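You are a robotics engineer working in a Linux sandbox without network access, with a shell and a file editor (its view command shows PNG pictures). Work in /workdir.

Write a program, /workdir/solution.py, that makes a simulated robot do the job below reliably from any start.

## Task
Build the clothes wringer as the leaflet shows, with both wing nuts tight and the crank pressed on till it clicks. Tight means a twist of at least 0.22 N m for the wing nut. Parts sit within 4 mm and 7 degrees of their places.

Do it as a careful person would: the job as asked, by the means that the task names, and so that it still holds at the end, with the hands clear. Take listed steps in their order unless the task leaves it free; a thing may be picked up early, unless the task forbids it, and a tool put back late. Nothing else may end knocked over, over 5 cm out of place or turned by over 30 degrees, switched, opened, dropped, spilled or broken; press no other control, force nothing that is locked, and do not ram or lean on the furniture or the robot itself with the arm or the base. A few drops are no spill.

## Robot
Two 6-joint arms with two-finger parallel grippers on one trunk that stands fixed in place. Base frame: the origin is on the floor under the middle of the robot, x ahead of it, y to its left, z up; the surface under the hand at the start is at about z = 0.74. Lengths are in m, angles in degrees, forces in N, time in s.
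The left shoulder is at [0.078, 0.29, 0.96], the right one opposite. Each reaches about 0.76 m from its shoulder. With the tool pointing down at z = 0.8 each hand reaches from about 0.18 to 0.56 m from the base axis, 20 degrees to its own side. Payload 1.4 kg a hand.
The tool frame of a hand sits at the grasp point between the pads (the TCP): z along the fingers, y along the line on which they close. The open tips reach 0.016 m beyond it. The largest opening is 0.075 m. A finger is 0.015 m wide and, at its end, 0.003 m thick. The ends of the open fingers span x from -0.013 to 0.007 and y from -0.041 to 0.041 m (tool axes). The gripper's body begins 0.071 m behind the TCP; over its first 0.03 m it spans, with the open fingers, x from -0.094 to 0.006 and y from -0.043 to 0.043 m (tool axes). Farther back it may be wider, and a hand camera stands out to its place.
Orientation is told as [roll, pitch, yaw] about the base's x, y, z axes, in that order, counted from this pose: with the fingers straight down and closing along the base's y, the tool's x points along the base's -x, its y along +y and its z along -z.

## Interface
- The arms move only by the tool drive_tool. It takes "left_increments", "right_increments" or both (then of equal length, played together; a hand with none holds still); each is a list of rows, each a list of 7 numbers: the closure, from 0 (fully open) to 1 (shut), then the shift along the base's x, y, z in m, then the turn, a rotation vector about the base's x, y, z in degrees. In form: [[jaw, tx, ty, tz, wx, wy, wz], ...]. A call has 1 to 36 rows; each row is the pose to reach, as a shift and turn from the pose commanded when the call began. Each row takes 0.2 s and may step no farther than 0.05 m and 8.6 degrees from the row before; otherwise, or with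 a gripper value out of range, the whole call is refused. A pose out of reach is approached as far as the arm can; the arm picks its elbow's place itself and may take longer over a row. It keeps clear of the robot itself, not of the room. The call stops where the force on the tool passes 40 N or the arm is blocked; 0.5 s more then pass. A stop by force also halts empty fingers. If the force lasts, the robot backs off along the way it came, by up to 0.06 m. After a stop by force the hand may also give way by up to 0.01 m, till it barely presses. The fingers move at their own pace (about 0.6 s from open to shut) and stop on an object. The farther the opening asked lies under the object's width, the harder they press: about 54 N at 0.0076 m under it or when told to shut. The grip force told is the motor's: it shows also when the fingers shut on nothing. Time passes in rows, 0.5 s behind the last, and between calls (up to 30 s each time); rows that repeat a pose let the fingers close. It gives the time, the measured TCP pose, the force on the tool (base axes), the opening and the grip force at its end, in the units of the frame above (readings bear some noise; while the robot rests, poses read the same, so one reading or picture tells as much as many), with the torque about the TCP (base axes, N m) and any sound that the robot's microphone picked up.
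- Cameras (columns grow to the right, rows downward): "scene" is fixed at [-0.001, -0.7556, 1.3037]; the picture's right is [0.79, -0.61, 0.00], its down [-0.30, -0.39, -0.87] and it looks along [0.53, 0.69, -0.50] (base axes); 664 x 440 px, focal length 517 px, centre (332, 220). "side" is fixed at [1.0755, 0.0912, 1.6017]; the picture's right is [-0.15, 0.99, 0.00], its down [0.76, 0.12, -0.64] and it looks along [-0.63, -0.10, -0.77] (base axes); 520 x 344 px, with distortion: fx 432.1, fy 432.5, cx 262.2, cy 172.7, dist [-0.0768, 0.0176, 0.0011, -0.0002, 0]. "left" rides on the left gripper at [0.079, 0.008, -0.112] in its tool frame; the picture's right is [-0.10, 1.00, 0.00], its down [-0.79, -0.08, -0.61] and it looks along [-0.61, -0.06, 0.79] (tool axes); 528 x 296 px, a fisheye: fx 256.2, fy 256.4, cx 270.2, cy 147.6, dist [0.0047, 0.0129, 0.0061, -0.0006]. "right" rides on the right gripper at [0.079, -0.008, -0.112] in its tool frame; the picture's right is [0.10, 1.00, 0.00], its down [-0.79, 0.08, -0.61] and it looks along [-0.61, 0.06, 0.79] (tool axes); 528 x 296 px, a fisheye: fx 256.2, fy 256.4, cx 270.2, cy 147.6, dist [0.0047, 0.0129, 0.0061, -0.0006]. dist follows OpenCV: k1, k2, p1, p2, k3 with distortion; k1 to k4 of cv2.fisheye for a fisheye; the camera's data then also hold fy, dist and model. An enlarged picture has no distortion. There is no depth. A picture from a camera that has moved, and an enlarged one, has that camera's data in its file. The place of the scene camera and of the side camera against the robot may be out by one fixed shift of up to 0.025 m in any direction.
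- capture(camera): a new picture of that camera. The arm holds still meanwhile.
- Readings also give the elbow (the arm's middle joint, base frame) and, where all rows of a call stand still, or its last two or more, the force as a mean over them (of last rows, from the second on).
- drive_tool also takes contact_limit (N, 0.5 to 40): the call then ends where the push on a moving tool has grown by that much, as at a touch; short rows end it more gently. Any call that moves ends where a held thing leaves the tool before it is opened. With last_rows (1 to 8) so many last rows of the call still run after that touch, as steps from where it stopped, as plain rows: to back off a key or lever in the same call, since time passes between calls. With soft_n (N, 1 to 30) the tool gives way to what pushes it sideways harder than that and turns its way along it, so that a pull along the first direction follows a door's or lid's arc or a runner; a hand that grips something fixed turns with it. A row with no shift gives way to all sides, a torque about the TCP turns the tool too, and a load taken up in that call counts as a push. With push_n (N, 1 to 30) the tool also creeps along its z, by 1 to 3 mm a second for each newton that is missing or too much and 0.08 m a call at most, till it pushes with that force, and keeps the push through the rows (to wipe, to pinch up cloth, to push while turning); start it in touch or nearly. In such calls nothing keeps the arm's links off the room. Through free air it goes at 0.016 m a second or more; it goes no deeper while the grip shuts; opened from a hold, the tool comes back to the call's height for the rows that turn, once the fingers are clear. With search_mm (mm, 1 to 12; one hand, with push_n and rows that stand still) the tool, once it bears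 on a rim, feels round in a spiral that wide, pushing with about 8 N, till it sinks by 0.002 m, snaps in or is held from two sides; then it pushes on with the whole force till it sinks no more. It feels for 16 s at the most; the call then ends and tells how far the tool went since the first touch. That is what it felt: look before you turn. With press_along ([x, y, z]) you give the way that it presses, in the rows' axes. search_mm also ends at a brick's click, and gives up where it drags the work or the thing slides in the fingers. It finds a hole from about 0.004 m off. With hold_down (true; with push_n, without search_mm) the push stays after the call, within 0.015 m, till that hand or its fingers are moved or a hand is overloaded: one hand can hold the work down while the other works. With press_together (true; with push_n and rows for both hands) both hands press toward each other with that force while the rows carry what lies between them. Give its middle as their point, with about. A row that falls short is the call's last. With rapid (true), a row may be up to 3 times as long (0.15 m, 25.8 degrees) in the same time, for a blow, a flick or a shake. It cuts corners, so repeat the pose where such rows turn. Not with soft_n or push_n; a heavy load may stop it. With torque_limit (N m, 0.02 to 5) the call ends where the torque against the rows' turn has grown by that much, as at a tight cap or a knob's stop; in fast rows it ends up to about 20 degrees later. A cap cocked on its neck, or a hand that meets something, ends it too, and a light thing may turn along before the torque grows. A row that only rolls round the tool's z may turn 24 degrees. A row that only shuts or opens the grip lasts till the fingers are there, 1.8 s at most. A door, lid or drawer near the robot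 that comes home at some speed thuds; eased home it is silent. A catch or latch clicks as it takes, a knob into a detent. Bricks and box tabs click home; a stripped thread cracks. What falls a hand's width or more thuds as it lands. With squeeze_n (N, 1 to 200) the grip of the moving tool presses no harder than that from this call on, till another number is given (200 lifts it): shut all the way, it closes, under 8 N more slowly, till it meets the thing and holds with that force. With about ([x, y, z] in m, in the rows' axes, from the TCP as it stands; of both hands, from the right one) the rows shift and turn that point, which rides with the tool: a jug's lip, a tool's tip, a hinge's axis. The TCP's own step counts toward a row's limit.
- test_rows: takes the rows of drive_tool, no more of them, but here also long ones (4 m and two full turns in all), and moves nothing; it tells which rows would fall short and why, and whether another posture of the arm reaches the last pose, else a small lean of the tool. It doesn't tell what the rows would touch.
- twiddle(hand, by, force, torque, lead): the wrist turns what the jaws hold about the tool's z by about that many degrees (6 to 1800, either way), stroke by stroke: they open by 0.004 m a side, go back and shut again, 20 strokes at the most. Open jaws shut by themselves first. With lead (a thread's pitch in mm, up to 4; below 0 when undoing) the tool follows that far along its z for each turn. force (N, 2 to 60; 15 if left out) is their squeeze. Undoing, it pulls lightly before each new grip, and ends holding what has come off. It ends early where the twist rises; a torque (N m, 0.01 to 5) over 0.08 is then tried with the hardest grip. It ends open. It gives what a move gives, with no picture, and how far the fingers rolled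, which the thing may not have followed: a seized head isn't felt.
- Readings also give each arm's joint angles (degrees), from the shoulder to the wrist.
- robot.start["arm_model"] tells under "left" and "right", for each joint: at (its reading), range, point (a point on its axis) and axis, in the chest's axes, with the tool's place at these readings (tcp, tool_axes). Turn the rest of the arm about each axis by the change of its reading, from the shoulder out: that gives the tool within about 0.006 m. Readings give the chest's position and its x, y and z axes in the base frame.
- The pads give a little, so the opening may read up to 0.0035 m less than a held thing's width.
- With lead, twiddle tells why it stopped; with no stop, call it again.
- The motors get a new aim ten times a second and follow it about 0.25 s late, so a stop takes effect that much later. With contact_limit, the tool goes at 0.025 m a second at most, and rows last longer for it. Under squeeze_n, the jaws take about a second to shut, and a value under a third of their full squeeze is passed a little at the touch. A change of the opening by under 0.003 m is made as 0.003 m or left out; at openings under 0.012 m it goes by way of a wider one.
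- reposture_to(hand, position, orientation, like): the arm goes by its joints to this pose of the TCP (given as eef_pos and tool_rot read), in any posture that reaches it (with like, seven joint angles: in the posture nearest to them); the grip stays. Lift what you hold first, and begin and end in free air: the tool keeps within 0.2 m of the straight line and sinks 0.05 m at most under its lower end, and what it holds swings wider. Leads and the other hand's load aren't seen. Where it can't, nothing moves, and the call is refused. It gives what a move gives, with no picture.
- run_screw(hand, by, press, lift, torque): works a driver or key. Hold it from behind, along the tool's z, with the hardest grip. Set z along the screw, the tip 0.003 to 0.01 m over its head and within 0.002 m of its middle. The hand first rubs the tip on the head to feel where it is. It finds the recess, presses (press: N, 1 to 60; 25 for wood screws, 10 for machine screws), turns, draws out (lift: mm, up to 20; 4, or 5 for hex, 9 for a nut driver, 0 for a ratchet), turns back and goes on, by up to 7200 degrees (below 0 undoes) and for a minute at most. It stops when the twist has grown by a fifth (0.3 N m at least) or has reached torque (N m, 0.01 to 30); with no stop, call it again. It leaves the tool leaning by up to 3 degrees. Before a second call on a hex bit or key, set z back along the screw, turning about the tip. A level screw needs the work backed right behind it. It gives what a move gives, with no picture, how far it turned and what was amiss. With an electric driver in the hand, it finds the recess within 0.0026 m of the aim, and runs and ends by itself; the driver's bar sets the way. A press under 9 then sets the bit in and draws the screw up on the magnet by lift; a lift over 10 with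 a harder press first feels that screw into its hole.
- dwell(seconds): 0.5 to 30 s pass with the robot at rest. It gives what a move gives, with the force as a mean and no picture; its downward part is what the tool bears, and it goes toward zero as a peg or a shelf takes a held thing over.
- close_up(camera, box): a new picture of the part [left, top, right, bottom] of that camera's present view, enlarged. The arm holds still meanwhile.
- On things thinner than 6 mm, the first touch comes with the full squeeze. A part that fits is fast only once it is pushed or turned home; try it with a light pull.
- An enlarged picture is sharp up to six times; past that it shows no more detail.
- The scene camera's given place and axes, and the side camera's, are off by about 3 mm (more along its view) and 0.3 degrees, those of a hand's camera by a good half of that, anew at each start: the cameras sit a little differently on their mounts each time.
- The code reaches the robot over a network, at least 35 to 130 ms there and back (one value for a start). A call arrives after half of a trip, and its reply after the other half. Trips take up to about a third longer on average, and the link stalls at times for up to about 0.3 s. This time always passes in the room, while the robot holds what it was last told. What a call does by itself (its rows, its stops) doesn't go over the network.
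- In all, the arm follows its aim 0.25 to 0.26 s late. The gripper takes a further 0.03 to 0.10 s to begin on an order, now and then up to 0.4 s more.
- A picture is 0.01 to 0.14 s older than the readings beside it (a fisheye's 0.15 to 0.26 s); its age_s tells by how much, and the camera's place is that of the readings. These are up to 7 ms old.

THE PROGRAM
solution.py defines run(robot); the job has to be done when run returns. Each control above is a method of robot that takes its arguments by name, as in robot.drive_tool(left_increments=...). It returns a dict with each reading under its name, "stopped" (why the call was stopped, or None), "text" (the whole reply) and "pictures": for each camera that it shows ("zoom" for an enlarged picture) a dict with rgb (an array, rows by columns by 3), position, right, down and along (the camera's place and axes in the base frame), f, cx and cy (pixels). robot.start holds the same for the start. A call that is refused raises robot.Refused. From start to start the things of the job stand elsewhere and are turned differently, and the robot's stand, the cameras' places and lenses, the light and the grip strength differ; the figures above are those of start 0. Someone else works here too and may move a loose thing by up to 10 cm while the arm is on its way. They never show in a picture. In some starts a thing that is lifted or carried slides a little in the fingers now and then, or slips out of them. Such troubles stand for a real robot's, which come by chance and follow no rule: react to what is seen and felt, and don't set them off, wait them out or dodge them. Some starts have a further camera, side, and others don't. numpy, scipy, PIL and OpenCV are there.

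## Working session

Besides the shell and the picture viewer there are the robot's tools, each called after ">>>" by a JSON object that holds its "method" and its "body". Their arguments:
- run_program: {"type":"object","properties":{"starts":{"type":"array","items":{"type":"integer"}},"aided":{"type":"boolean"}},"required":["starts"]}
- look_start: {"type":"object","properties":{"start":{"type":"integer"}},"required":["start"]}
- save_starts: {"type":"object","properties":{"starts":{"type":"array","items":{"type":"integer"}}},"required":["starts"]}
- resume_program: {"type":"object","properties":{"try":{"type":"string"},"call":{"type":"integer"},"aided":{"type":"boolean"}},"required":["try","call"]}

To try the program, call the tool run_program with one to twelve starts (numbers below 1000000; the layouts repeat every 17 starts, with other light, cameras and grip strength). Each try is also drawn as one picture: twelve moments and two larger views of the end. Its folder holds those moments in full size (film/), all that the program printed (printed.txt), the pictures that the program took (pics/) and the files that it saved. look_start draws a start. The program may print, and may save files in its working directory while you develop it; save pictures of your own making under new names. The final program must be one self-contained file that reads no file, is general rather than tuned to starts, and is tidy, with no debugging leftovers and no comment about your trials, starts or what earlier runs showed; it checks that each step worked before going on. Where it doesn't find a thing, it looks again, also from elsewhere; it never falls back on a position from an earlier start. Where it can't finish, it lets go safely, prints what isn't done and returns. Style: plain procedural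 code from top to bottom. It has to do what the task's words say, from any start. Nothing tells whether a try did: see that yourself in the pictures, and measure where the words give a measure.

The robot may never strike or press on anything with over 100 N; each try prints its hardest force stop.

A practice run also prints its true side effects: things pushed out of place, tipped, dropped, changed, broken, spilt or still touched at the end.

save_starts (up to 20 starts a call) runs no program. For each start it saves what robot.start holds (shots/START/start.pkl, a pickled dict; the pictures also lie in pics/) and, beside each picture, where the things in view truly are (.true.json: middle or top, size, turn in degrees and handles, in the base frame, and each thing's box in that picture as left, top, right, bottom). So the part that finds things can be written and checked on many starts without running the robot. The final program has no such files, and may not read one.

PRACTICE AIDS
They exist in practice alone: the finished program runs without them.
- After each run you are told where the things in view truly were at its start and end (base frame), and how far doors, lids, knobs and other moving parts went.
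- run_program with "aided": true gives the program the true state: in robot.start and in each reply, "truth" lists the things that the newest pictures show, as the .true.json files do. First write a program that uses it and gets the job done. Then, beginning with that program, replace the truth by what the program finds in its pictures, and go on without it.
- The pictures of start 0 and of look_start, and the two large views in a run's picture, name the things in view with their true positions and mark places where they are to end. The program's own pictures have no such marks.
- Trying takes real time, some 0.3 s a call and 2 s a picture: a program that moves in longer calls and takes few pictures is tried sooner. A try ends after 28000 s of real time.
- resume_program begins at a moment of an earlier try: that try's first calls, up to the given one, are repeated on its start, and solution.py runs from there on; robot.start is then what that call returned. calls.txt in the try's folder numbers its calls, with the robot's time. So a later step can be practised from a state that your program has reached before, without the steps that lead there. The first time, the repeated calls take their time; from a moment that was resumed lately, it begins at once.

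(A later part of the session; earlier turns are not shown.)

```bash
cd /workdir && cat src/85_handling.py src/88_nuts.py src/95_job.py
```

```text
# ---------------------------------------------------------------- taking and passing on

def middle_of(thing):
    return apply(place_of(thing), thing.model.centre)


def in_fingers(thing):
    return thing.holder in cell.arms and thing.holder.width > max(thing.width - 5 * MM, 0.6 * MM)


def lose(thing, why):
    """Gives up on a part's pose, to look for the part anew, unless a hand still has it."""
    if not in_fingers(thing):
        forget(thing)
    raise RuntimeError(f'the {thing.kind} {why}')


def likeness(view, thing, model, place):
    screens = bodies_of(other for other in cell.things if other is not thing)
    fit = register(view, (model, place), middle_of(thing), spread_of(4 * MM, 3), screens, 2)
    return fit.count * (fit.score - 0.2)


def find_spin(view, thing):
    """Gives a spring the coil whose spin about its axis fits its close views best."""
    thing.spins += [likeness(view, thing, coil, thing.pose) for coil in COILS]
    thing.model = COILS[np.argmax(2 * thing.spins + np.roll(thing.spins, 1) + np.roll(thing.spins, -1))]


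def find_side(view, thing):
    """Finds out on which wing a nut rests, or which way up a bottom bearing is; these look much alike."""
    turns = [turn(Z, 38), turn(Z, -38)] if thing.kind == 'wing nut' else [about(pose(thing.model.centre), turn(X, 180))]
    place = max((thing.pose @ motion for motion in turns), key=lambda place: likeness(view, thing, thing.model, place))
    if likeness(view, thing, thing.model, place) > likeness(view, thing, thing.model, thing.pose) + 5:
        thing.pose = place


def look_at_grip(arm, thing):
    """Looks at the part where the fingers are, or are going. Tells whether it is there."""
    if thing.kind in SMALL_PARTS:
        view = snap(arm, middle_of(thing), 0.05)
    else:
        view = snap(arm, apply(true_pose(arm), 0.02 * Z), 0.08 if thing.kind == 'crank' else 0.2)
    if thing.kind == 'spring' and thing.holder is None:
        find_spin(view, thing)
    if thing.kind in ('wing nut', 'bottom bearing') and thing.holder is None:
        find_side(view, thing)
    return observe(view, thing)


def open_jaws(arm, tool, width):
    """Opens the jaws beyond a width, as far as they would have room at a pose."""
    def room(opening):
        return clearance(gripper(opening), tool[None], surroundings(arm))[0]

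    opening = width + 2 * SLACK + MM
    while opening < width + 0.022 and room(opening + 3 * MM) > min(2.5 * MM, room(opening) + 0.5 * MM):
        opening += 3 * MM
    set_jaws(arm, opening)


def way_in(arm, tool):
    """The shift, in tool axes, from which the open hand best comes to a pose: in its fingers' plane, with most room."""
    up = unit(tool[2, :3] * (1, 0, 1))
    shifts = [length * way for length in (0.07, 0.05) for way in (-Z, unit(up - Z), up)]
    merits = []
    for shift in shifts:
        postures = postures_for(arm, tool @ pose(np.outer((1, 0.75, 0.5, 0.25), shift)))
        room = np.minimum(room_along(arm, postures), (0.01, 0.007, 0.004, 0.003))
        merits.append(room.sum() + MM * min(leeway(postures).min() - 2, 0) - 0.3 * MM * len(merits))
    return shifts[np.argmax(merits)]


def take(arm, thing, grip):
    """Brings the open hand to a grip on a part, looking at the part on the way, and shuts it.

    It stops short if the part turns out to lie so differently that the grip has to be chosen anew. Tells whether it took it.
    """
    def tool(share):
        return place_of(thing) @ grip.poses[0] @ pose(share * back)

    width, back = grip.widths[0], -Z
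    arm.tried.append(tool(0))
    open_jaws(arm, tool(0), width)
    back = way_in(arm, tool(0))
    travel(arm, tool(1))
    if thing.holder in cell.arms:
        take_up(thing, 1.5 * MM, 1)
    else:
        take_up(thing, 4 * MM, 3 if thing.kind in SMALL_PARTS else (0.5, 0.5, 1.5))
    for share, pace, leave in ((0.028 / np.linalg.norm(back), 0.012, 0.02), (0, 0.007, 0.012), (0, 0.007, 0.006)):
        aimed = tool(0)
        if not look_at_grip(arm, thing) and not hidden_from(arm, thing):
            draw_back(arm)
            lose(thing, 'is not where it was')
        length, angle = gap(tool(0), aimed)
        if length > leave or angle > 800 * leave:
            draw_back(arm)
            return False
        if gap(true_pose(arm), tool(share))[0] > 1.5 * MM:
            glide(arm, tool(share), pace=pace)
    shift, spin = difference(inverse(tool(0)) @ true_pose(arm), np.eye(4))
    set_jaws(arm, 0)
    if not width - 4.5 * MM < arm.width < width + 3 * MM or arm.width < 0.6 * MM:
        found = arm.width
        let_go(arm, found)
        lose(thing, f'was missed by the fingers, which shut to {found / MM:.0f} mm')
    thing.holder, thing.width, thing.borne = arm, width, 0.0
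    thing.pose = thing.as_taken = inverse(grip.poses[0] @ pose(shift * (1, 0, 1), rot(spin * Y)))
    return True


def let_go(arm, width):
    """Opens the jaws and draws back. Jaws that have shut on nothing stay shut, or they might spread inside something."""
    if width > 0.6 * MM:
        open_jaws(arm, true_pose(arm), width)
    draw_back(arm)
    if room_along(arm, [arm.joints])[0] < 4 * MM:
        draw_back(arm)


def draw_back(arm):
    """Draws the hand back in its fingers' plane, by the roomiest of some straight ways, until it is clear."""
    tool = true_pose(arm)
    back, options = -tool[:3, 2], []
    ways = np.array([back, unit(Z + back), Z, unit(Z - X), unit(back - X), -X])
    ways -= np.outer(ways @ tool[:3, 1], tool[:3, 1])
    for way in unit(ways[np.linalg.norm(ways, axis=1) > 0.6]):
        run = pose(np.outer(np.arange(0.008, 0.1, 0.008), way)) @ tool
        postures = postures_for(arm, run)
        room = room_along(arm, postures) + 3 * MM * (leeway(postures) - 1).clip(None, 0)
        for count in range(3, len(run) + 1):
            tightness = ((room[:count] - 5 * MM).clip(None, 0) ** 2).sum() / MM
            options.append((tightness + 8 * max(0.013 - room[count - 1], 0) + 2 * MM * count, run[count - 1]))
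    glide(arm, min(options, key=lambda option: option[0])[1], pace=0.008)


def hidden_from(arm, thing):
    """Whether other things hide most of a part from the hand's camera."""
    screens = bodies_of(other for other in cell.things if other is not thing) + cell.fixtures
    return screened(screens, eye_of(arm), apply(place_of(thing), thing.model.points[::5])).mean() > 0.45


def check_hold(arm, thing):
    """Makes sure that the part is in the hand, and measures how it sits there. One that can't be made out is laid down."""
    if not in_fingers(thing):
        lose(thing, 'has slipped out of the fingers')
    cell.subject = thing
    for thing.pose, scale in ((thing.pose, 1), (thing.pose, 4), (thing.as_taken, 2)):
        set_doubt(SUBJECT_ERRORS, scale ** 2 * spread_of((1.5 * MM, 0.5 * MM, 1.5 * MM), (1, 4, 1), thing.pose[:3, :3].T))
        if hidden_from(arm, thing) or look_at_grip(arm, thing):
            return
    put_away(arm, thing)
    lose(thing, 'is not seen in the hand')


def pick_up(arm, thing, grip):
    park(other_arm(arm))
    if take(arm, thing, grip):
        thing.borne, thing.home = WEIGHTS.get(thing.kind, 0.0), place_of(thing)
        glide(arm, shifted(true_pose(arm), 0.04 * Z), pace=0.012)
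        check_hold(arm, thing)


def set_down(arm, thing, place):
    """Sets a small part down so that it touches the board before the jaws open."""
    sinking = apply(place, thing.model.corners)[:, 2].min() - cell.table - BOARD + 1.5 * MM
    park(other_arm(arm))
    travel(arm, shifted(place @ inverse(thing.pose), 0.02 * Z))
    check_hold(arm, thing)
    glide(arm, shifted(place @ inverse(thing.pose), -sinking * Z), pace=0.005)
    thing.pose, thing.holder = place, None
    let_go(arm, thing.width)
    thing.pose = resting(thing.kind, rot(Z, yaw_of(place)), place[:, 3], cell.table + BOARD)


def put_away(arm, thing, elsewhere=False):
    """Lays a held part down where it was taken from, or else as it hangs at the nearest free spot of the table.

    Elsewhere means turned and nearer to the arm, so that other grips come into reach.
    """
    movers, tool = gripper(arm.width + 0.02) + [(thing.model, thing.pose)], true_pose(arm)
    level = tool[2, 3] - height_of(movers, tool[None])[0] + cell.table + BOARD + 3 * MM
    spots = block(np.arange(0.3, 0.52, 0.04), np.arange(-0.56, 0.6, 0.04), (level,))
    tools = np.vstack([pose(spots, rotation) for rotation in turned([tool[:3, :3]], -90, 91, 30)])
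    tools = tools[leeway(postures_for(arm, tools)) > 3]
    tools = tools[clearance(movers, tools, surroundings(arm), 0.02) > 0.015]
    homes = shifted(thing.home @ symmetries(thing.kind), MM * Z)
    costs = costs_at(arm, grip_on(thing), homes, obstacles_for(thing), cell.table)[0]
    homes = homes[likely(costs, 2 * (thing.home[2, 3] < cell.table + 0.06 and not elsewhere))] @ inverse(thing.pose)
    if elsewhere:
        tool = moved(tool, (arm.foot - tool[:3, 3]) / 4, -90 * arm.side * Z)
    for goal in [*homes, *sorted(tools, key=lambda goal: np.dot(gap(goal, tool), (1, 0.002)))[:5]]:
        postures = route(arm, goal, 400)
        if postures is not None:
            travel(arm, goal, postures)
            hand_over(thing, None)
            return let_go(arm, thing.width)
    raise RuntimeError(f'there is no place to lay the {thing.kind} down')


def pass_on(arm, thing, place, grip):
    taker, width = other_arm(arm), thing.width
    park(taker)
    travel(arm, place @ inverse(thing.pose))
    check_hold(arm, thing)
    if take(taker, thing, grip):
        thing.borne = WEIGHTS.get(thing.kind, 0.0)
        drive(taker, [taker.command])
        let_go(arm, width)
        park(arm)
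        check_hold(taker, thing)


def carry_on(thing, seat):
    """Takes a held part one step nearer to its seat: into it, to the other hand, or down for a better grip."""
    arm, grip = thing.holder, grip_on(thing)
    (direct,), (seat.goal,), (seat.height,) = seat_costs(arm, thing, grip, seat)
    if direct > 6:
        onward = onward_costs(thing, seat)
        (staged,), stage = ways_by_stage(arm, thing, grip, onward)
        (passed,), meeting, takes = ways_by_hand(arm, thing, grip, onward)
        if passed < min(direct - 2, staged):
            return pass_on(arm, thing, meeting[0], takes[0])
        if staged < direct - 2:
            return set_down(arm, thing, stage[0])
    if direct == np.inf:
        return put_away(arm, thing, thing.kind in SMALL_PARTS)
    return insert(arm, thing, seat)


# ---------------------------------------------------------------- turning the wing nuts
# The studs are out of reach for an upright hand, so a nearly level hand swings about them in quarter turns.
# It holds the nut by the wings' ends and along the wings by turns.

PITCH = MM
TIGHT = 0.37
SWING_OPENING = 0.052


def swing_pose(nut, heading):
    """The tool's pose for holding a nut on its stud, for one heading of the hand or many."""
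    return pose(place_of(nut)[:3, 3], rot(Z, heading)) @ tool_pose((2 * MM, 0, 14.5 * MM), 70)


def heading_of(arm):
    along = true_pose(arm)[:3, 2]
    return np.degrees(np.arctan2(along[1], along[0]))


def swing_end(arm, nut):
    """The heading at which the strokes end, so that they lie in the middle of the hand's room."""
    headings = np.arange(-120, 121, 5)
    tools = swing_pose(nut, headings)
    free = reach_costs(arm, tools, [pose(0.03 * Z)]) < 1.5
    free &= clearance(gripper(SWING_OPENING)[2:], tools, surroundings(arm), 0.02) > 0.012
    if free.sum() < 20:
        raise RuntimeError('there is no room to turn the wing nut')
    return max(headings[free].min(), headings[free].mean() - 50)


def swing(arm, nut, heading, **options):
    start = heading_of(arm)
    return work(arm, swing_pose(nut, np.linspace(start, heading, int(abs(heading - start) / 7.2) + 2))[1:], **options)


def look_at_nut(arm, nut, doubt):
    """Measures a nut on its stud, however its wings stand. Tells whether it is there."""
    def evidence(yaw):
        nut.pose = expected @ turn(Z, yaw)
        take_up(nut, doubt, (0.5, 0.5, 10))
        return fit_in(view, nut, cell.doubt).evidence

    view, expected = snap(arm, middle_of(nut), 0.045), nut.pose
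    evidence(max(range(-90, 90, 30), key=evidence))
    seen = observe(view, nut, 0)
    observe(view, cell.frame, 6)
    return seen


def follow_nut(arm, seat, slide):
    """Measures a nut that is known to be on its stud, while the frame may have slid by so much under the hand."""
    nut = seat.part
    nut.pose = pose((*seat.place[:2, 3], nut.pose[2, 3]), rot(Z, yaw_of(nut.pose)))
    cell.doubt[FRAME_ERRORS, FRAME_ERRORS] += spread_of((slide, slide, 0), (0, 0, 100 * slide))
    return look_at_nut(arm, nut, np.array([0.2, 0.2, 0.4]) * MM)


def stroke(arm, nut, end):
    """Grips the nut and turns it toward a heading, in small steps once it bears. Tells whether it got tight."""
    set_jaws(arm, 0)
    start, width, bearing = heading_of(arm), arm.width, False
    for _ in range(25):
        if bearing:
            stopped = swing(arm, nut, heading_of(arm) - 5)
        else:
            stopped = swing(arm, nut, end, torque_limit=0.25)
        twist = arm.torque[2] * (not stopped)
        bearing = stopped or twist > 0.15
        if twist > TIGHT or heading_of(arm) < end + 4 or arm.width < width - 1.2 * MM:
            break
    turned_by = heading_of(arm) - start
    nut.pose = shifted(nut.pose @ turn(Z, turned_by), turned_by / 360 * PITCH * Z)
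    set_jaws(arm, SWING_OPENING)
    return twist > TIGHT


def tighten(seat):
    def next_heading():
        return end + 15 + (yaw_of(place_of(nut)) + 3 - end - 15) % 90

    nut, arm = seat.part, cell.arms[int(seat.place[1, 3] < 0)]
    park(other_arm(arm))
    set_jaws(arm, SWING_OPENING)
    end = swing_end(arm, nut)
    travel(arm, shifted(swing_pose(nut, next_heading()), 0.02 * Z))
    follow_nut(arm, seat, MM)
    glide(arm, swing_pose(nut, next_heading()), pace=0.007)
    for _ in range(45):
        seen = follow_nut(arm, seat, MM) or follow_nut(arm, seat, 5 * MM)
        if abs(next_heading() - heading_of(arm)) > 3:
            swing(arm, nut, next_heading())
        if not seen or stroke(arm, nut, end):
            break
        swing(arm, nut, next_heading())
    else:
        seen = False
    tight = seen and nut.pose[2, 3] < seat.place[2, 3] + 2 * MM and follow_nut(arm, seat, 4 * MM)
    let_go(arm, SWING_OPENING)
    if not tight:
        raise RuntimeError('the wing nut is not tight')


def start_thread(arm, seat, tool):
    """Gives the held nut its first quarter turn. Tells whether it then withstands a light pull."""
    work(arm, [about(cell.frame.pose @ seat.place, turn(Z, -angle)) @ tool for angle in np.linspace(0, STROKE, 13)[1:]])
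    height = arm.reading[2, 3]
    drive(arm, [shifted(arm.command, 0.01 * Z)] * 2, 0.004)
    caught = arm.reading[2, 3] < height + 3 * MM
    if caught:
        drive(arm, [shifted(arm.command, -0.008 * Z)], 0.004)
    return caught


# ---------------------------------------------------------------- the job

MOST_TROUBLES = 7
MOST_STEPS = 30


def held_things():
    return [thing for arm in cell.arms for thing in held_by(arm)]


def look_for(seat):
    """Searches the table for a missing part. If it isn't there, it may be in its seat after all, which is checked next."""
    search(seat.kind)
    if lacking(seat.kind):
        seat.part, seat.troubles = make_thing(seat.kind, seat.goal, cell.frame), seat.troubles + 3
        cell.things.append(seat.part)
        raise RuntimeError(f'a {seat.kind} is missing')


def advance(seat):
    """Takes the next step toward filling a seat."""
    if seat.part is not None:
        if seat.kind == 'wing nut':
            tighten(seat)
        if seat.kind == 'crank':
            press_crank(seat)
        seat.done = True
    elif held_things():
        carry_on(held_things()[0], seat)
    elif lacking(seat.kind):
        look_for(seat)
    else:
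        if seat.kind == 'crank':
            find_shaft(seat)
        loose = [thing for thing in held_by(None) if thing.kind == seat.kind]
        on_frame = [thing for thing in loose if middle_of(thing)[2] > cell.table + 0.06]
        pick_up(*choose_pick(on_frame or loose, seat))


def recover(seat):
    """After a trouble, finds out how things stand. A part that keeps giving trouble is laid down, to be taken anew."""
    for arm in cell.arms:
        relax(arm)
        for thing in held_by(arm):
            check_hold(arm, thing)
            if seat.troubles % 3 == 0:
                put_away(arm, thing)
        if not held_by(arm) and room_along(arm, [arm.joints])[0] < 0.01:
            let_go(arm, arm.width)
    regain_frame()
    if seat.part is not None:
        check_seat(seat, [])


def fill(seat):
    """Fills a seat step by step, and goes on from where things are if a step goes wrong."""
    step = advance
    for arm in cell.arms:
        arm.tried = []
    for _ in range(MOST_STEPS):
        try:
            step(seat)
            step = advance
        except cell.mishaps as trouble:
            print(f'{seat.kind}: {trouble}')
            seat.troubles, step = seat.troubles + 1, recover
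        if seat.done or seat.troubles > MOST_TROUBLES:
            break
    if not seat.done:
        raise RuntimeError(f'the {seat.kind} could not be fitted')


def clear_hand(arm):
    relax(arm)
    for thing in held_by(arm):
        put_away(arm, thing)
    park(arm)


def run(robot):
    set_up(robot)
    cell.seats = leaflet_seats()
    try:
        find_frame()
        survey()
        for seat in cell.seats:
            fill(seat)
    except cell.mishaps as trouble:
        print(f'Giving up: {trouble}')
    for arm in cell.arms:
        try:
            clear_hand(arm)
        except cell.mishaps as trouble:
            print(f'The {arm.name} hand is not clear: {trouble}')
    undone = [seat.kind for seat in cell.seats if not seat.done]
    print('Not done: ' + ', '.join(undone) if undone else 'The wringer is built.')
```

```bash
cd /workdir && cat src/65_search.py src/40_arms.py
```

```text
# ---------------------------------------------------------------- finding things on the table

UPRIGHT = np.eye(3)
NUT_ON_ITS_SIDE = [rot(X, 90) @ rot(Z, roll) for roll in (19, -19)]
BOARD = 8 * MM
PLANKS = ('bridge', 'feed board')
LARGE_PARTS = ('drip pan', 'grey roller', 'cream roller', 'crank', *PLANKS)
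SMALL_PARTS = ('bottom bearing', 'tall bearing', 'pinned bearing', 'spring', 'wing nut')
WHITE = np.log(255 + 25)
TINTS = {'drip pan': (0.55, 0, 0.02), 'grey roller': (0.25, -0.035, 0), 'cream roller': (0.53, 0.02, 0.045),
         'crank': (-0.18, 0.58, 0.11), 'bridge': (0.03, 0.45, 0.09), 'feed board': (0.28, 0.18, 0.31)}


def turned(rotations, first, last, step):
    return [rot(Z, yaw) @ rotation for rotation in rotations for yaw in np.arange(first, last, step)]


def ways_to_lie(kind, toppled=False):
    """The rotations in which a kind of part may be found."""
    if kind == 'spring':
        return turned([UPRIGHT], 0, 360, 90) + turned([rot(X, lean) @ rot(Z, spin) for lean in (90, 58) for spin in (0, 120, 240)], 0, 360, 15)
    if kind == 'wing nut':
        return turned([UPRIGHT] + toppled * [rot(X, 180)], 0, 180, 12) + turned(NUT_ON_ITS_SIDE + toppled * [rot(X, 120)], 0, 360, 12)
    if kind == 'crank':
        return turned([rot(Y, -90)] + toppled * [rot(Y, 90)], 0, 360, 10)
    if 'bearing' in kind:
        standing = turned([UPRIGHT], 0, 180, 12)
        leaning = [rot(Y, lean) @ rotation for lean in (20, -20) for rotation in standing]
        return standing + leaning + toppled * turned([rot(X, 180), rot(X, 90), rot(Y, 90)], 0, 360, 12)
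    if kind == 'parts board':
        return turned([UPRIGHT], -3 - 9 * toppled, 4 + 9 * toppled, 3)
    return turned([UPRIGHT], 0, 360, 4) if toppled else turned([UPRIGHT, rot(Z, 180)][:1 + (kind == 'grey roller')], 82, 99, 4)


def resting(kind, rotation, point, level):
    """The pose of a part that is turned so and rests at that level, its middle over the point."""
    model = FRAME if kind == 'frame' else MODELS[kind]
    middle = rotation @ model.centre
    return pose((point[0] - middle[0], point[1] - middle[1], level - (model.corners @ rotation[2]).min()), rotation)


def masked_responses(view, shrink, known):
    """The edge maps of the view, blank at known bodies; of large ones, on which parts may lie, only at their edges."""
    maps = responses(view, shrink).copy()
    mask = np.zeros(maps.shape[1:], np.uint8)
    for model, place in list(known) + view.screens:
        if model.size > 0.1:
            pixels = project(view, apply(place, model.points[visible_edges(view, model, place, most=3000)]))
            mask[tuple((pixels[:, ::-1] / shrink).astype(int).T)] = 1
        for corners in model.pieces if model.size <= 0.1 else ():
            points = apply(place, corners)
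            if apply(inverse(view.pose), points)[:, 2].min() > 0.02:
                cv2.fillConvexPoly(mask, cv2.convexHull(((project(view, points) + 0.5) / shrink).astype(np.int32)), 1)
    mask = cv2.dilate(mask, np.ones((2 * round(4 / shrink) + 1,) * 2))
    mask[[0, -1]] = mask[:, [0, -1]] = 1
    maps[:, mask > 0] = 0.1
    return maps


def scan(view, maps, shrink, model, place, offsets):
    """The best of the offsets from a pose for the model's edges, as (score, pose)."""
    index = visible_edges(view, model, place, most=120, anywhere=True)
    index = index[np.searchsorted(np.cumsum(model.lengths[index]), np.linspace(0.005, 0.995, 90) * model.lengths[index].sum())]
    points = apply(place, model.points[index])
    normals = edge_pixels(view, points, model.tangents[index] @ place[:3, :3].T)[1]
    ways = np.round(np.arctan2(normals[:, 1], normals[:, 0]) * 8 / np.pi).astype(int) % 8
    points = apply(inverse(view.pose), points).astype(np.float32)
    for some, kept in ((slice(2, None, 5), len(offsets) // 12 + 1), (slice(None), 1)):
        x, y, z = points[some].T[:, None] + (offsets @ view.pose[:3, :3]).astype(np.float32).T[:, :, None]
        scale = np.float32(view.f / shrink) / np.maximum(z, 0.02)
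        rows = (y * scale + (view.cy / shrink + 0.5)).astype(np.int32).clip(0, maps.shape[1] - 1)
        columns = (x * scale + (view.cx / shrink + 0.5)).astype(np.int32).clip(0, maps.shape[2] - 1)
        scores = maps[ways[some], rows, columns].mean(1)
        offsets, best = offsets[np.argsort(-scores)[:kept]], scores.max()
    return best, shifted(place, offsets[0])


def candidates(view, kind, rotations, level, low, high, known=(), count=6):
    """The likeliest poses of a kind of thing whose middle lies between two corners of the table's plane."""
    model = FRAME if kind == 'frame' else MODELS[kind]
    step, tile = (4 * MM, 0.12) if model.size > 0.1 else (1.6 * MM, 0.05)
    depth = np.linalg.norm(np.r_[(np.array(low) + high) / 2, level] - view.pose[:3, 3])
    shrink = int(np.clip(round(0.7 * step * view.f / depth), 1, 6))
    maps = masked_responses(view, shrink, known)
    steps = np.arange(-tile / 2, tile / 2, step)
    offsets = block(steps, steps, (0,))
    found = []
    for centre in block(*(np.arange(a + tile / 2, b + tile / 2, tile) for a, b in zip(low, high)), (level,)):
        if in_picture(view, project(view, centre), -0.4 * tile * view.f / depth):
            found += [scan(view, maps, shrink, model, resting(kind, rotation, centre, level), offsets) for rotation in rotations]
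    chosen = []
    for score, place in sorted(found, key=lambda entry: -entry[0]):
        alike = sum(np.linalg.norm(apply(place, model.centre) - apply(other, model.centre)) < 0.012 for other in chosen)
        if alike < 2 and len(chosen) < count:
            chosen.append(place)
    return chosen


def on_level(view, pixel, level):
    """The point at that height which a pixel shows."""
    ray = view.pose[:3, :3] @ ((pixel[0] - view.cx) / view.f, (pixel[1] - view.cy) / view.f, 1)
    return view.pose[:3, 3] + ray * (level - view.pose[2, 3]) / min(ray[2], -0.05)


def busy_spots(view, known, level):
    """The points at a level around which edges gather that no known body explains, the busiest first."""
    scale = view.f / np.linalg.norm(on_level(view, np.array(view.rgb.shape[1::-1]) / 2, level) - view.pose[:3, 3]) / 2
    maps = np.array([cv2.GaussianBlur(layer, (0, 0), 7 * MM * scale) for layer in masked_responses(view, 2, known)])
    busy = np.sort(maps, axis=0)[2:6].mean(0)
    rows, columns = np.nonzero((busy > 0.125) & (busy >= cv2.dilate(busy, np.ones((int(0.02 * scale) | 1,) * 2))))
    return [on_level(view, (2 * columns[k], 2 * rows[k]), level) for k in np.argsort(-busy[rows, columns])[:12]]


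def holes_seen(view, model, place):
    """Evidence from whether a plank's holes look dark; its straight edges alone could be those of any board."""
    evidence = 0.0
    for hole in model.holes:
        points = apply(place, np.vstack([hole, hole + block((-5, 5), (-5, 5), (0,)) * MM]))
        pixels = project(view, points)
        if in_picture(view, pixels).all() and not screened(view.screens, view.pose[:3, 3], points).any():
            inside, *around = (view.tones[round(row), round(column)].mean() for column, row in pixels)
            evidence += 100 * (np.clip(min(around) - inside, 0, 0.5) - 0.25)
    return evidence


def tones_of(view, kind, place, known):
    """A large part's red, green and blue tones in the view, or None if they don't show."""
    line = block((0,), (-25, -35, -45), (-54.5,)) if kind == 'crank' else block((0,), range(-80, 81, 20), (5,))
    points = apply(place, line * MM)
    pixels = project(view, points)
    pixels = pixels[in_picture(view, pixels) & ~screened(known + view.screens, view.pose[:3, 3], points)]
    if kind not in TINTS or not len(pixels):
        return None
    return np.median([view.tones[round(row), round(column)] for column, row in pixels], axis=0)


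def tint_seen(view, kind, tones):
    """Evidence from a large part's colour: how much lighter than the picture it is, and how much redder and yellower than grey."""
    lighter, redder, yellower = TINTS[kind]
    expected = np.median(view.tones[::8, ::8, 1]) + lighter + np.array([redder, 0, -yellower])
    red, green, blue = tones - expected.clip(None, WHITE)
    weights = (50, 90, 150) if kind in ('crank', 'bridge') else (160 if 'roller' in kind else 100, 250, 250)
    return max(30 - np.linalg.norm(np.array([green, red - green, green - blue]) * weights), -60)


def weigh(views, kind, place, known, in_line=True):
    """Fits a supposed part to the views, one after the other, and sums up the evidence for it.

    In line means that the pose already matches the first view.
    """
    model = MODELS[kind]
    spread = spread_of(5 * MM, (6, 6, 8)) if model.size < 0.1 else spread_of((8 * MM, 8 * MM, 2 * MM), (0.5, 0.5, 2))
    find = SimpleNamespace(kind=kind, evidence=0.0, score=0.0, sightings=0, reds=[])
    for view in views:
        slack, pivot = spread + spread_of(1.5 * MM, 0.5), apply(place, model.centre)
        if in_line and view is views[0]:
            fit = refine([view], [(model, place)], pivot, slack, (8, 6, 4, 3), known)
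        else:
            fit = register(view, (model, place), pivot, slack + spread_of(model.size / 60, 0), known, tries=2)
        if fit.count > 12:
            find.evidence += fit.count * (fit.score - 0.4) + holes_seen(view, model, fit.motion @ place)
            tones = tones_of(view, kind, fit.motion @ place, known)
            if tones is not None:
                find.evidence += tint_seen(view, kind, tones)
                find.reds.append(tones[0])
            if fit.score > GOOD_FIT:
                place, spread = fit.motion @ place, inverse(inverse(slack) + fit.information)
                find.score, find.sightings = max(find.score, fit.score), find.sightings + 1
        if not find.sightings:
            break
    find.place, find.middle = place, apply(place, model.centre)
    return find


def lacking(kind):
    return 1 + (kind in SMALL_PARTS or kind == 'feed board') - sum(thing.kind == kind for thing in cell.things)


def overlap(first, second):
    """Whether one of two bodies has matter deep within the other's bounds."""
    for (model, place), (other, other_place) in ((first, second), (second, first)):
        cores = apply(inverse(other_place) @ place, 0.7 * model.outline + 0.3 * model.centre)
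        if (distances(other, cores, 0.0) < -1.5 * MM).mean() > 0.02 or np.linalg.norm(cores.mean(0) - other.centre) < 0.012:
            return True
    return False


def accept(finds):
    """Takes the best find at each place for true, as far as such parts are lacking."""
    taken = parts_known() + cell.fixtures
    for find in sorted(finds, key=lambda find: -find.evidence):
        body = MODELS[find.kind], find.place
        evidence, score = (12, 0.52) if find.kind in SMALL_PARTS else (50, 0.58 if 'roller' in find.kind else 0.62)
        if find.evidence > evidence and find.score > score and not any(overlap(body, other) for other in taken):
            taken.append(body)
            if lacking(find.kind):
                cell.things.append(make_thing(find.kind, find.place))


def with_rollers_paired(finds):
    """The rollers differ in little but their lightness, so of the finds of both only the best pair is kept."""
    greys, creams = ([find for find in finds if find.kind == kind and find.score > 0.58 and find.reds]
                     for kind in ('grey roller', 'cream roller'))
    pairs = [[grey, cream] for grey in greys for cream in creams
             if np.linalg.norm(grey.middle - cream.middle) > 0.04 and np.mean(cream.reds) > np.mean(grey.reds) - 0.02]
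    best = max(pairs, key=lambda pair: sum(max(find.evidence, 0) for find in pair), default=greys + creams)
    return best + [find for find in finds if 'roller' not in find.kind]


def parts_known(but=None):
    return bodies_of(thing for thing in cell.things if thing.kind != 'parts board' and thing is not but)


def find_large_parts(areas, kinds, reach, toppled=False):
    """Looks within reach of the middles of some areas, a list of (middle, views).

    The planks come last: when other parts are known, their straight edges mislead less.
    """
    for some in ([kind for kind in kinds if kind not in PLANKS], [kind for kind in kinds if kind in PLANKS]):
        known, finds = parts_known(), []
        for kind in filter(lacking, some):
            level = cell.table + BOARD * (0 if kind == 'parts board' else 1 + (kind in PLANKS))
            for middle, views in areas:
                finds += [weigh([view] + [other for other in views if other is not view], kind, place, known)
                          for view in views for place in candidates(view, kind, ways_to_lie(kind, toppled), level,
                                                                    middle[:2] - reach, middle[:2] + reach, known)]
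        accept(with_rollers_paired(finds))


def find_small_parts(views, kinds, toppled=False):
    known, finds = parts_known(), []
    steps = np.arange(-15, 16, 1.5) * MM
    for view in views:
        maps = masked_responses(view, 3, known)
        for spot in busy_spots(view, known, cell.table + 0.02) if any(map(lacking, kinds)) else ():
            if any(find.score > 0.62 and find.sightings > 1 and np.linalg.norm(find.middle - spot) < 0.02 for find in finds):
                continue
            for kind in filter(lacking, kinds):
                scans = [scan(view, maps, 3, MODELS[kind], resting(kind, rotation, spot, cell.table + 0.006), block(steps, steps, (0,)))
                         for rotation in ways_to_lie(kind, toppled)]
                finds += [weigh([view] + [other for other in views if other is not view], kind, place, known)
                          for score, place in sorted(scans, key=lambda entry: -entry[0])[:3] if score > (0.24 if kind == 'spring' else 0.3)]
    accept(finds)


# ---------------------------------------------------------------- the arms and what is known of the cell

cell = SimpleNamespace()

OPENING = 0.075
TOOL_DOWN = np.diag([-1.0, 1.0, -1.0])
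LINKS = ((0, 0, 0), (0.02, 0, 0), (0, 0, 0.264), (0, 0, 0.2524), (0, 0, 0.0738), (0, 0, 0.1665))
AXES = (Z, Y, Y, Y, -X, Z)
TCP_ASIDE = 0.044
JOINT_LOW = np.array([-120, -85, 4, -74, -82, -118])
JOINT_HIGH = np.array([120, 115, 158, 101, 82, 118])
LAG = np.array([0.28, 0.75, 0.45, 0.25, 0.48, 0.38])
PLAY = 0.15
STIFFNESS = np.radians([80, 80, 80, 10, 10, 10])
HAND_WEIGHT = 0.4
MIDDLING = np.array([0, 25, 80, 45, 0, 0])


def link_poses(arm, joints):
    """The poses of the arm's foot and its six links, for one posture or many; the last is the tool's."""
    poses = [pose(arm.foot + 0 * joints[..., :3])]
    for link, axis, angle in zip(LINKS, AXES, joints.T):
        poses.append(poses[-1] @ pose(link, rot(axis, angle)))
    return poses[:-1] + [poses[-1] @ pose(TCP_ASIDE * X)]


def tool_at(arm, joints):
    return link_poses(arm, joints)[-1]


def joints_for(arm, tools):
    """The joint angles for one or many tool poses; out of reach, the elbow's angle is negative."""
    x, z = tools[..., :3, 0], tools[..., :3, 2]
    centre = tools[..., :3, 3] - TCP_ASIDE * x - LINKS[5][2] * z - arm.foot
    heading = np.arctan2(centre[..., 1], centre[..., 0])
    out = np.stack([np.cos(heading), np.sin(heading), 0 * heading], -1)
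    swing = np.arcsin((z * np.cross(Z, out)).sum(-1).clip(-1, 1))
    pitch = np.arctan2((z * out).sum(-1), z[..., 2]) % (2 * np.pi)
    reach = (centre * out).sum(-1) - LINKS[1][0] - LINKS[4][2] * np.sin(pitch)
    height = centre[..., 2] - LINKS[4][2] * np.cos(pitch)
    upper, fore = LINKS[2][2], LINKS[3][2]
    bend = (reach ** 2 + height ** 2 - upper ** 2 - fore ** 2) / (2 * upper * fore)
    elbow = np.where(bend < 1, np.arccos(bend.clip(-1, 1)), 1 - bend)
    shoulder = np.arctan2(reach, height) - np.arctan2(fore * np.sin(elbow), upper + fore * np.cos(elbow))
    unrolled = np.cos(pitch)[..., None] * out - np.sin(pitch)[..., None] * Z
    roll = np.arctan2((x * np.cross(z, unrolled)).sum(-1), (x * unrolled).sum(-1))
    return np.degrees(np.stack([heading, shoulder, elbow, pitch - shoulder - elbow, swing, roll], -1))


def leeway(joints):
    """Degrees to the nearest joint limit; near a stretched elbow they count less."""
    room = np.minimum(joints - JOINT_LOW, JOINT_HIGH - joints)
    return np.minimum(room.min(-1), (joints[..., 2] - 14) / 2)


def tool_pose(position, tilt=0, yaw=0, roll=0):
    """A tool pose that points down, rolled about itself, tilted away from the robot and then turned."""
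    return pose(position, rot(Z, yaw) @ rot(Y, -tilt) @ rot(Z, roll) @ TOOL_DOWN)


def take_readings(reply):
    cell.sounds += reply['text'].partition('heard:')[2].partition('\n')[0]
    for arm in cell.arms:
        angles = Rotation.from_euler('xyz', reply[arm.name + '_tool_rot'], degrees=True)
        arm.reading = pose(reply[arm.name + '_eef_pos'], angles.as_matrix() @ TOOL_DOWN)
        arm.joints = joints_for(arm, arm.reading)
        arm.width = reply[arm.name + '_gripper_width']
        arm.force = np.array(reply[arm.name + '_wrist_force'])
        arm.torque = np.array(reply[arm.name + '_torque'])


def other_arm(arm):
    return cell.arms[arm is cell.arms[0]]


# The motors' readings miss the true poses. A Kalman filter learns a small twist of every link of both arms
# from the pictures. It also holds the errors of the frame's pose and of the subject, the part in work.

ARM_ERRORS = 59
FRAME_ERRORS = slice(2 * ARM_ERRORS, 2 * ARM_ERRORS + 6)
SUBJECT_ERRORS = slice(2 * ARM_ERRORS + 6, 2 * ARM_ERRORS + 12)
LOCAL_DOUBT = np.r_[[1.2 * MM] * 3, [np.radians(0.25)] * 3]


def arm_doubts():
    """The sizes expected of the links' twists, of the joints' sag and play and of what these leave unexplained."""
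    twists = [np.r_[[2 * MM] * 3, np.radians((0.5 if link < 4 else 1.5) + 1.5 * np.abs(axis))]
              for link, axis in enumerate((0 * Z, *AXES))]
    return np.r_[np.concatenate(twists), np.radians([0.2, 0.2, 0.5, 0.5, 0.5] + [PLAY] * 6), LOCAL_DOUBT]


def carried(place, point):
    """Turns a twist in the axes of a pose into the shift of a point and the turn, in base axes."""
    axes = place[..., :3, :3]
    return np.block([[axes, np.cross(axes, (point - place[..., :3, 3])[..., None], axis=-2)], [0 * axes, axes]])


def error_effects(arm, joints, point):
    """How each of the arm's errors shifts a point that rides with the tool, and turns the tool."""
    links = link_poses(arm, joints)
    effects = [carried(link, point) for link in links]
    origins = np.array([link[..., :3, 3] for link in links])
    hinges = np.stack([effect[..., 3:] @ axis for effect, axis in zip(effects[1:], AXES)], -1)
    masses = ((1.4, origins[2:4].mean(0)), (1.0, origins[3:5].mean(0)), (1.2, origins[5:].mean(0)))
    for joint in range(1, 6):
        load = sum(mass * np.cross(centre - origins[joint + 1], -9.8 * Z) for mass, centre in masses[min(joint - 1, 2):])
        effects.append(hinges[..., [joint]] * (load * hinges[..., 3:, joint]).sum(-1)[..., None, None])
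    return np.concatenate(effects + [hinges * arm.play, carried(pose(origins[6]), point)], -1)


def true_pose(arm, reading=None):
    reading = arm.reading if reading is None else reading
    error = error_effects(arm, joints_for(arm, reading), reading[..., :3, 3]) @ cell.errors[arm.errors]
    return moved(reading, error[..., :3], np.degrees(error[..., 3:]))


def reading_for(arm, true):
    reading = true
    for _ in range(4):
        reading = moved(reading, *difference(true, true_pose(arm, reading)))
    return reading


def postures_for(arm, trues):
    """The joint angles for many true poses, roughly: the arm's errors are taken for mere offsets of its joints."""
    return joints_for(arm, trues) + MIDDLING - joints_for(arm, true_pose(arm, tool_at(arm, MIDDLING)))


def age_errors():
    """The unexplained part of an arm's error fades as the arm leaves the posture where it was seen."""
    for arm in cell.arms:
        kept = np.exp(-np.linalg.norm(arm.joints - arm.seen_joints) / 100 - 0.02)
        local = np.arange(arm.errors.stop - 6, arm.errors.stop)
        cell.errors[local] *= kept
        cell.doubt[local] *= kept
        cell.doubt[:, local] *= kept
        cell.doubt[local, local] += (1 - kept ** 2) * LOCAL_DOUBT ** 2
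        arm.seen_joints = arm.joints


def set_doubt(errors, spread):
    cell.doubt[errors] = cell.doubt[:, errors] = 0
    cell.doubt[errors, errors] = spread


def make_thing(kind, place, holder=None):
    """A part's pose is kept relative to its holder: an arm, the frame, or none for a loose part.

    Home is where it last lay, borne the weight (N) with which it hangs on a hand.
    """
    return SimpleNamespace(kind=kind, model=FRAME if kind == 'frame' else MODELS[kind], pose=place, holder=holder,
                           home=place, borne=0.0, spins=np.zeros(len(COILS)))


def place_of(thing):
    if thing.holder is None:
        return thing.pose
    return (cell.frame.pose if thing.holder is cell.frame else true_pose(thing.holder)) @ thing.pose


def hand_over(thing, holder):
    """Keeps the thing where it is, but relative to another holder."""
    place = place_of(thing)
    thing.pose, thing.holder = np.eye(4), holder
    thing.pose = inverse(place_of(thing)) @ place


def held_by(holder):
    return [thing for thing in cell.things if thing.holder is holder]


def bodies_of(things):
    return [(thing.model, place_of(thing)) for thing in things]


def gripper(width):
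    return [(FINGERS[side], pose(side * width / 2 * Y)) for side in (1, -1)] + [(HAND, np.eye(4)), (CAMERA, np.eye(4))]


def arm_bodies(arm, tool=None, width=None):
    """The gripper, the wrist and the forearm, as they are or as they would be at a true pose."""
    links = link_poses(arm, arm.joints if tool is None else postures_for(arm, tool))
    tool, width = (true_pose(arm), arm.width) if tool is None else (tool, width)
    return [(model, tool @ offset) for model, offset in gripper(width)] + [(WRIST, links[4]), (FOREARM, links[3])]


def set_up(robot):
    cell.robot, cell.mishaps = robot, (RuntimeError, ValueError, IndexError, robot.Refused)
    cell.arms = [SimpleNamespace(name=name, side=side, foot=np.array([0.06, 0.3 * side, 0]) + robot.start['chest position'],
                                 errors=slice(number * ARM_ERRORS, (number + 1) * ARM_ERRORS), sag=np.zeros(6),
                                 play=np.zeros(6), thrusts=[], tried=[])
                 for number, (name, side) in enumerate((('left', 1), ('right', -1)))]
    cell.sounds = ''
    take_readings(robot.start)
    for arm in cell.arms:
        arm.lens = robot.start['pictures'][arm.name]
        arm.mount = inverse(arm.reading) @ make_view(arm.lens).pose
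        arm.command = arm.sent = arm.reading
        arm.opening, arm.seen_joints = min(arm.width, OPENING), arm.joints
    cell.doubt = np.diag(np.r_[arm_doubts(), arm_doubts(), np.zeros(12)] ** 2)
    cell.errors = np.zeros(len(cell.doubt))
    cell.frame, cell.subject, cell.things, cell.fixtures = None, None, [], [(STAND, np.eye(4))]
    cell.table, cell.last_seen = 0.74, {}
```

```bash
cd /workdir && cat dev/dry.sh dev/fake.py | head -150; cat dev/lg.sh; cat dev/prune.py; cat dev/hook.py
```

```text
#!/bin/bash
# dry.sh a b S1 S2 : dry runs of two layouts
export OMP_NUM_THREADS=1 OPENBLAS_NUM_THREADS=1; a=$1; b=$2; shift; shift
for s in "$@"; do python3 -u /workdir/dev/fake.py $s $a $b > /tmp/f$s.txt 2>&1 & done; wait
for s in "$@"; do echo "--- $s"; grep -v -E " M | settle|took|ended|sits|push|==" /tmp/f$s.txt | cut -c1-120 | sed -E 's/ +/ /g; s/\[ /[/g'; tail -1 /tmp/f$s.txt; done
# fake.py CKFILE [first last] : kinematic dry run of the planner from a checkpoint
import sys;sys.path.insert(0,'/workdir/dev')
from tools import *
g=everything();globals().update(g)
def f_drive(arm,commands,pace=.04,**o):
    motor=arm.joints;n=0
    for a,b in zip([arm.command]+list(commands),commands):
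        l,an=gap(a,b);n+=int(max(l/pace,an/min(7.5,400*pace)))+1
    for j in joints_for(arm,np.array(commands))-arm.sag: motor=motor.clip(j-LAG,j+LAG)
    follow_play(arm,commands);arm.command=commands[-1]
    if leeway(motor)<-1: log('  !! leeway',motor)
    arm.joints=motor;arm.reading=tool_at(arm,motor);arm.width=arm.opening if arm.opening>0 else FK.width
    DEV.calls+=1;DEV.t+=.2*n+.7
FK=SimpleNamespace(width=0)
g['drive']=f_drive
def f_snap(arm,*a): DEV.calls+=1;DEV.t+=.5;return SimpleNamespace(arm=arm)
g['find_spin']=g['find_side']=lambda *a:None;g['snap']=f_snap;g['observe']=lambda *a,**k:True;g['checkpoint']=lambda t:log('==',t,f'cpu {time.process_time():.0f}')
g['more_hooks']()
_t=g['take']
def f_take(arm,thing,grip,*a,**k): FK.width=grip.widths[0];return _t(arm,thing,grip,*a,**k)
g['take']=f_take
FR=SimpleNamespace(Refused=ZeroDivisionError)
def f_tighten(seat): seat.done=True
g['tighten']=lambda s:None;g['sits']=lambda *a:True;g['slide_on']=lambda *a:True;g['push']=lambda *a:setattr(cell,'sounds','snap'*(a[0].side<0));g['regain_frame']=lambda:None;g['start_thread']=lambda *a:True
_r=restore
def restore(f):
    d=_r(f);cell.robot=FR;return d
if __name__=='__main__':
    f=sys.argv[1];f=f if '/' in f else f'/workdir/ck/{f}.pkl'
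    restore(f);cell.seats=leaflet_seats()
    a,b=(map(int,sys.argv[2:4]) if len(sys.argv)>3 else (0,17))
    for k,seat in enumerate(cell.seats[:b]):
        if k<a:
            th=[t for t in held_by(None) if t.kind==seat.kind][0];th.holder,th.pose,seat.part=cell.frame,seat.place,th;seat.done=True
        else:
            try: g['fill'](seat)
            except Exception: traceback.print_exc(limit=-3,file=sys.stdout);dump(dict(cell=vars(cell)),'/tmp/fail.pkl');break
#!/bin/bash
# lg.sh [run] [pattern to drop]
d=$(ls -d /workdir/runs/${1}* | tail -1); echo $d; grep -v -E '^\s+(~|\^|r = f|File "solution.py", line [0-9]+, in (g|run|experiment)$|globals)' $d/out.txt | grep -v -E "${2:-XXXX}" | sed -E 's/ +/ /g; s/\[ /[/g; s/ \]/]/g; s/File "solution.py", //'
# prune.py RUN : keeps only the states near troubles
import sys,glob,re,os,shutil
for d in glob.glob(f'/workdir/runs/{sys.argv[1]}*'):
    last=0;keep=[]
    for l in open(d+'/out.txt'):
        m=re.match(r'\[(\d+) ',l)
        if m: last=int(m[1])
        elif re.match('[a-z ]+: ',l): keep.append(last)
    keep+= [int(a.split(':')[1]) for a in sys.argv[2:] if d.endswith('start'+a.split(':')[0])]
    for f in glob.glob(d+'/st/[0-9]*.pkl'):
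        n=int(f[-8:-4])
        if not any(k-45<n<k+25 for k in keep): os.remove(f)
    shutil.rmtree(d+'/pics',ignore_errors=True)


# ================= DEV HOOK (not part of the final program)
import sys, os, pickle, time, io, json, traceback
np.set_printoptions(suppress=True, precision=2, linewidth=200)
DEV = SimpleNamespace(calls=0, t=0.0, n=0, pending=None, truth={}, t0=time.time(), quiet=False)
_NAMED = {id(m): k for k, m in {**MODELS, 'FRAME': FRAME, 'HAND': HAND, 'CAMERA': CAMERA, 'STAND': STAND, 'WRIST': WRIST, 'FOREARM': FOREARM, 'LEAFLET': LEAFLET, 'F1': FINGERS[1], 'F-1': FINGERS[-1]}.items()}
_BYNAME = {**MODELS, 'FRAME': FRAME, 'HAND': HAND, 'CAMERA': CAMERA, 'STAND': STAND, 'WRIST': WRIST, 'FOREARM': FOREARM, 'LEAFLET': LEAFLET, 'F1': FINGERS[1], 'F-1': FINGERS[-1]}
class _P(pickle.Pickler):
    def persistent_id(self, o):
        if o is vars(cell).get('mishaps'): return 'none'
        if isinstance(o, Proxy): return 'robot'
        if isinstance(o, np.ndarray) and o.ndim == 3 and o.dtype == np.float32: return 'none'
        if isinstance(o, np.ndarray) and o.shape == (296, 528, 3): return 'lens'
        return _NAMED.get(id(o))
class _U(pickle.Unpickler):
    def persistent_load(self, k): return np.zeros((296, 528, 3), np.uint8) if k == 'lens' else _BYNAME.get(k)
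def dump(o, f):
    with open(f, 'wb') as h: _P(h).dump(o)
def undump(f): return _U(open(f, 'rb')).load()
def restore(f):
    d = undump(f); vars(cell).clear(); vars(cell).update(d['cell']); vars(cell).pop('mishaps', None)
    for a in cell.arms: vars(a).setdefault('tried', []); vars(a).setdefault('thrusts', []); vars(a).setdefault('sent', a.command)
    for t in cell.things: vars(t).setdefault('borne', 0.0); vars(t).setdefault('home', t.pose); vars(t).setdefault('spins', np.zeros(12)); vars(t).setdefault('as_taken', t.pose)
    vars(cell).setdefault('sounds', ''); vars(cell).setdefault('mishaps', (RuntimeError, ValueError, IndexError))
    if not isinstance(vars(cell).get('last_seen'), dict): cell.last_seen = {}
    for v in d.get('views', []):
        v.tones = cv2.GaussianBlur(np.log(v.rgb.astype(np.float32) + 25), (0, 0), 0.7); v.responses = {}
    return d
def fresh_seats():
    old = cell.seats; cell.seats = leaflet_seats()
    for a, b in zip(old, cell.seats): vars(b).update({k: v for k, v in vars(a).items() if k in ('part', 'done', 'goal', 'height', 'aside')})
def log(*a): print(f'[{DEV.calls} {DEV.t:.0f}s]', *a)
def mm(v): return np.round(np.asarray(v) * 1e3, 1)
def rel(a, b):
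    s, w = difference(a, b); return f'{mm(s)} {np.round(w, 1)}'
TIME_CAP = 2700
class TimeUp(Exception): pass
class Proxy:
    def __init__(s, r): s.r = r; s.start = r.start; s.Refused = r.Refused
    def __getattr__(s, name):
        def f(**k):
            r = getattr(s.r, name)(**k); DEV.calls += 1; DEV.t = r.get('time_s', DEV.t); DEV.reply = r
            if DEV.t > TIME_CAP: raise TimeUp()
            if r.get('truth'): DEV.truth = r['truth']
            if r.get('stopped'): log('STOPPED', r['stopped'])
            for line in r.get('text', '').split('\n'):
                if any(w in line.lower() for w in ('sound', 'heard', 'click', 'thud', 'crack', 'out of reach')): log('SOUND', line[:200])
            return r
        return f
def draw(view, bodies, text=''):
    im = view.rgb[:, :, ::-1].copy()
    for k, (m, p) in enumerate(bodies):
        i = visible_edges(view, m, p, [b for j, b in enumerate(bodies) if j != k], most=700)
        for u, v in project(view, apply(p, m.points[i])): cv2.circle(im, (int(u * 16), int(v * 16)), 10, ((0, 255, 255), (255, 0, 255), (255, 255, 0), (0, 255, 0))[k % 4], -1, cv2.LINE_AA, 4)
    cv2.putText(im, text, (3, im.shape[0] - 6), 0, .5, (0, 0, 255), 1)
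    return im
def flush_view():
    if DEV.pending is not None:
        n, view = DEV.pending; DEV.pending = None
        cv2.imwrite(f'ov/{n:04d}.jpg', draw(view, bodies_of(cell.things), f'{n} {view.arm.name}'), [1, 88])
def _wrap(name, before=None, after=None):
    if name not in globals(): return
    f = globals()[name]
    def g(*a, **k):
        if before: before(*a, **k)
        r = f(*a, **k)
        if after: after(r, *a, **k)
        return r
    globals()[name] = g
def _snapped(view, *a, **k):
    DEV.pending = (DEV.calls, view); dump(dict(cell=vars(cell), views=[view]), f'st/{DEV.calls:04d}.pkl')
def _fitted(fit, view, thing, *a, **k):
    if not DEV.quiet: log(' fit', view.arm.name[0], thing.kind, f'{fit.score:.2f} n{fit.count:.0f} x{fit.twist @ fit.weight @ fit.twist:.0f} e{fit.evidence:.0f}' + ('' if fit.doubt is cell.doubt else ' BOLD'), mm(fit.twist[:3]), np.round(np.degrees(fit.twist[3:]), 1))
def checkpoint(tag):
    flush_view(); dump(dict(cell=vars(cell), calls=DEV.calls), f'st/ck{DEV.calls:04d}.pkl'); log('== CK', tag, f'wall {time.time() - DEV.t0:.0f} cpu {time.process_time():.0f}')
def hooks():
    _wrap('snap', lambda *a, **k: flush_view(), _snapped)
    _wrap('drive', lambda *a, **k: flush_view())
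    _wrap('fit_in', None, _fitted)
    _wrap('settle', None, lambda r, arm, target, *a, **k: log(' settle', arm.name[0], rel(true_pose(arm), target)))
    if 'more_hooks' in globals(): more_hooks()
_run = globals().get('run')
def run(robot):
    sys.stdout = open('out.txt', 'w', buffering=1); os.makedirs('ov', exist_ok=True); os.makedirs('st', exist_ok=True)
    hooks(); robot = Proxy(robot)
    try:
        if RESUME:
            d = restore(RESUME); cell.robot = robot; cell.mishaps += (robot.Refused,); fresh_seats(); DEV.calls = d.get('calls') or int(RESUME[-8:-4])
        globals().get('experiment', _run)(robot)
    except Exception:
        traceback.print_exc(file=sys.stdout)
    flush_view(); log('END', f'wall {time.time() - DEV.t0:.0f} cpu {time.process_time():.0f}')
```

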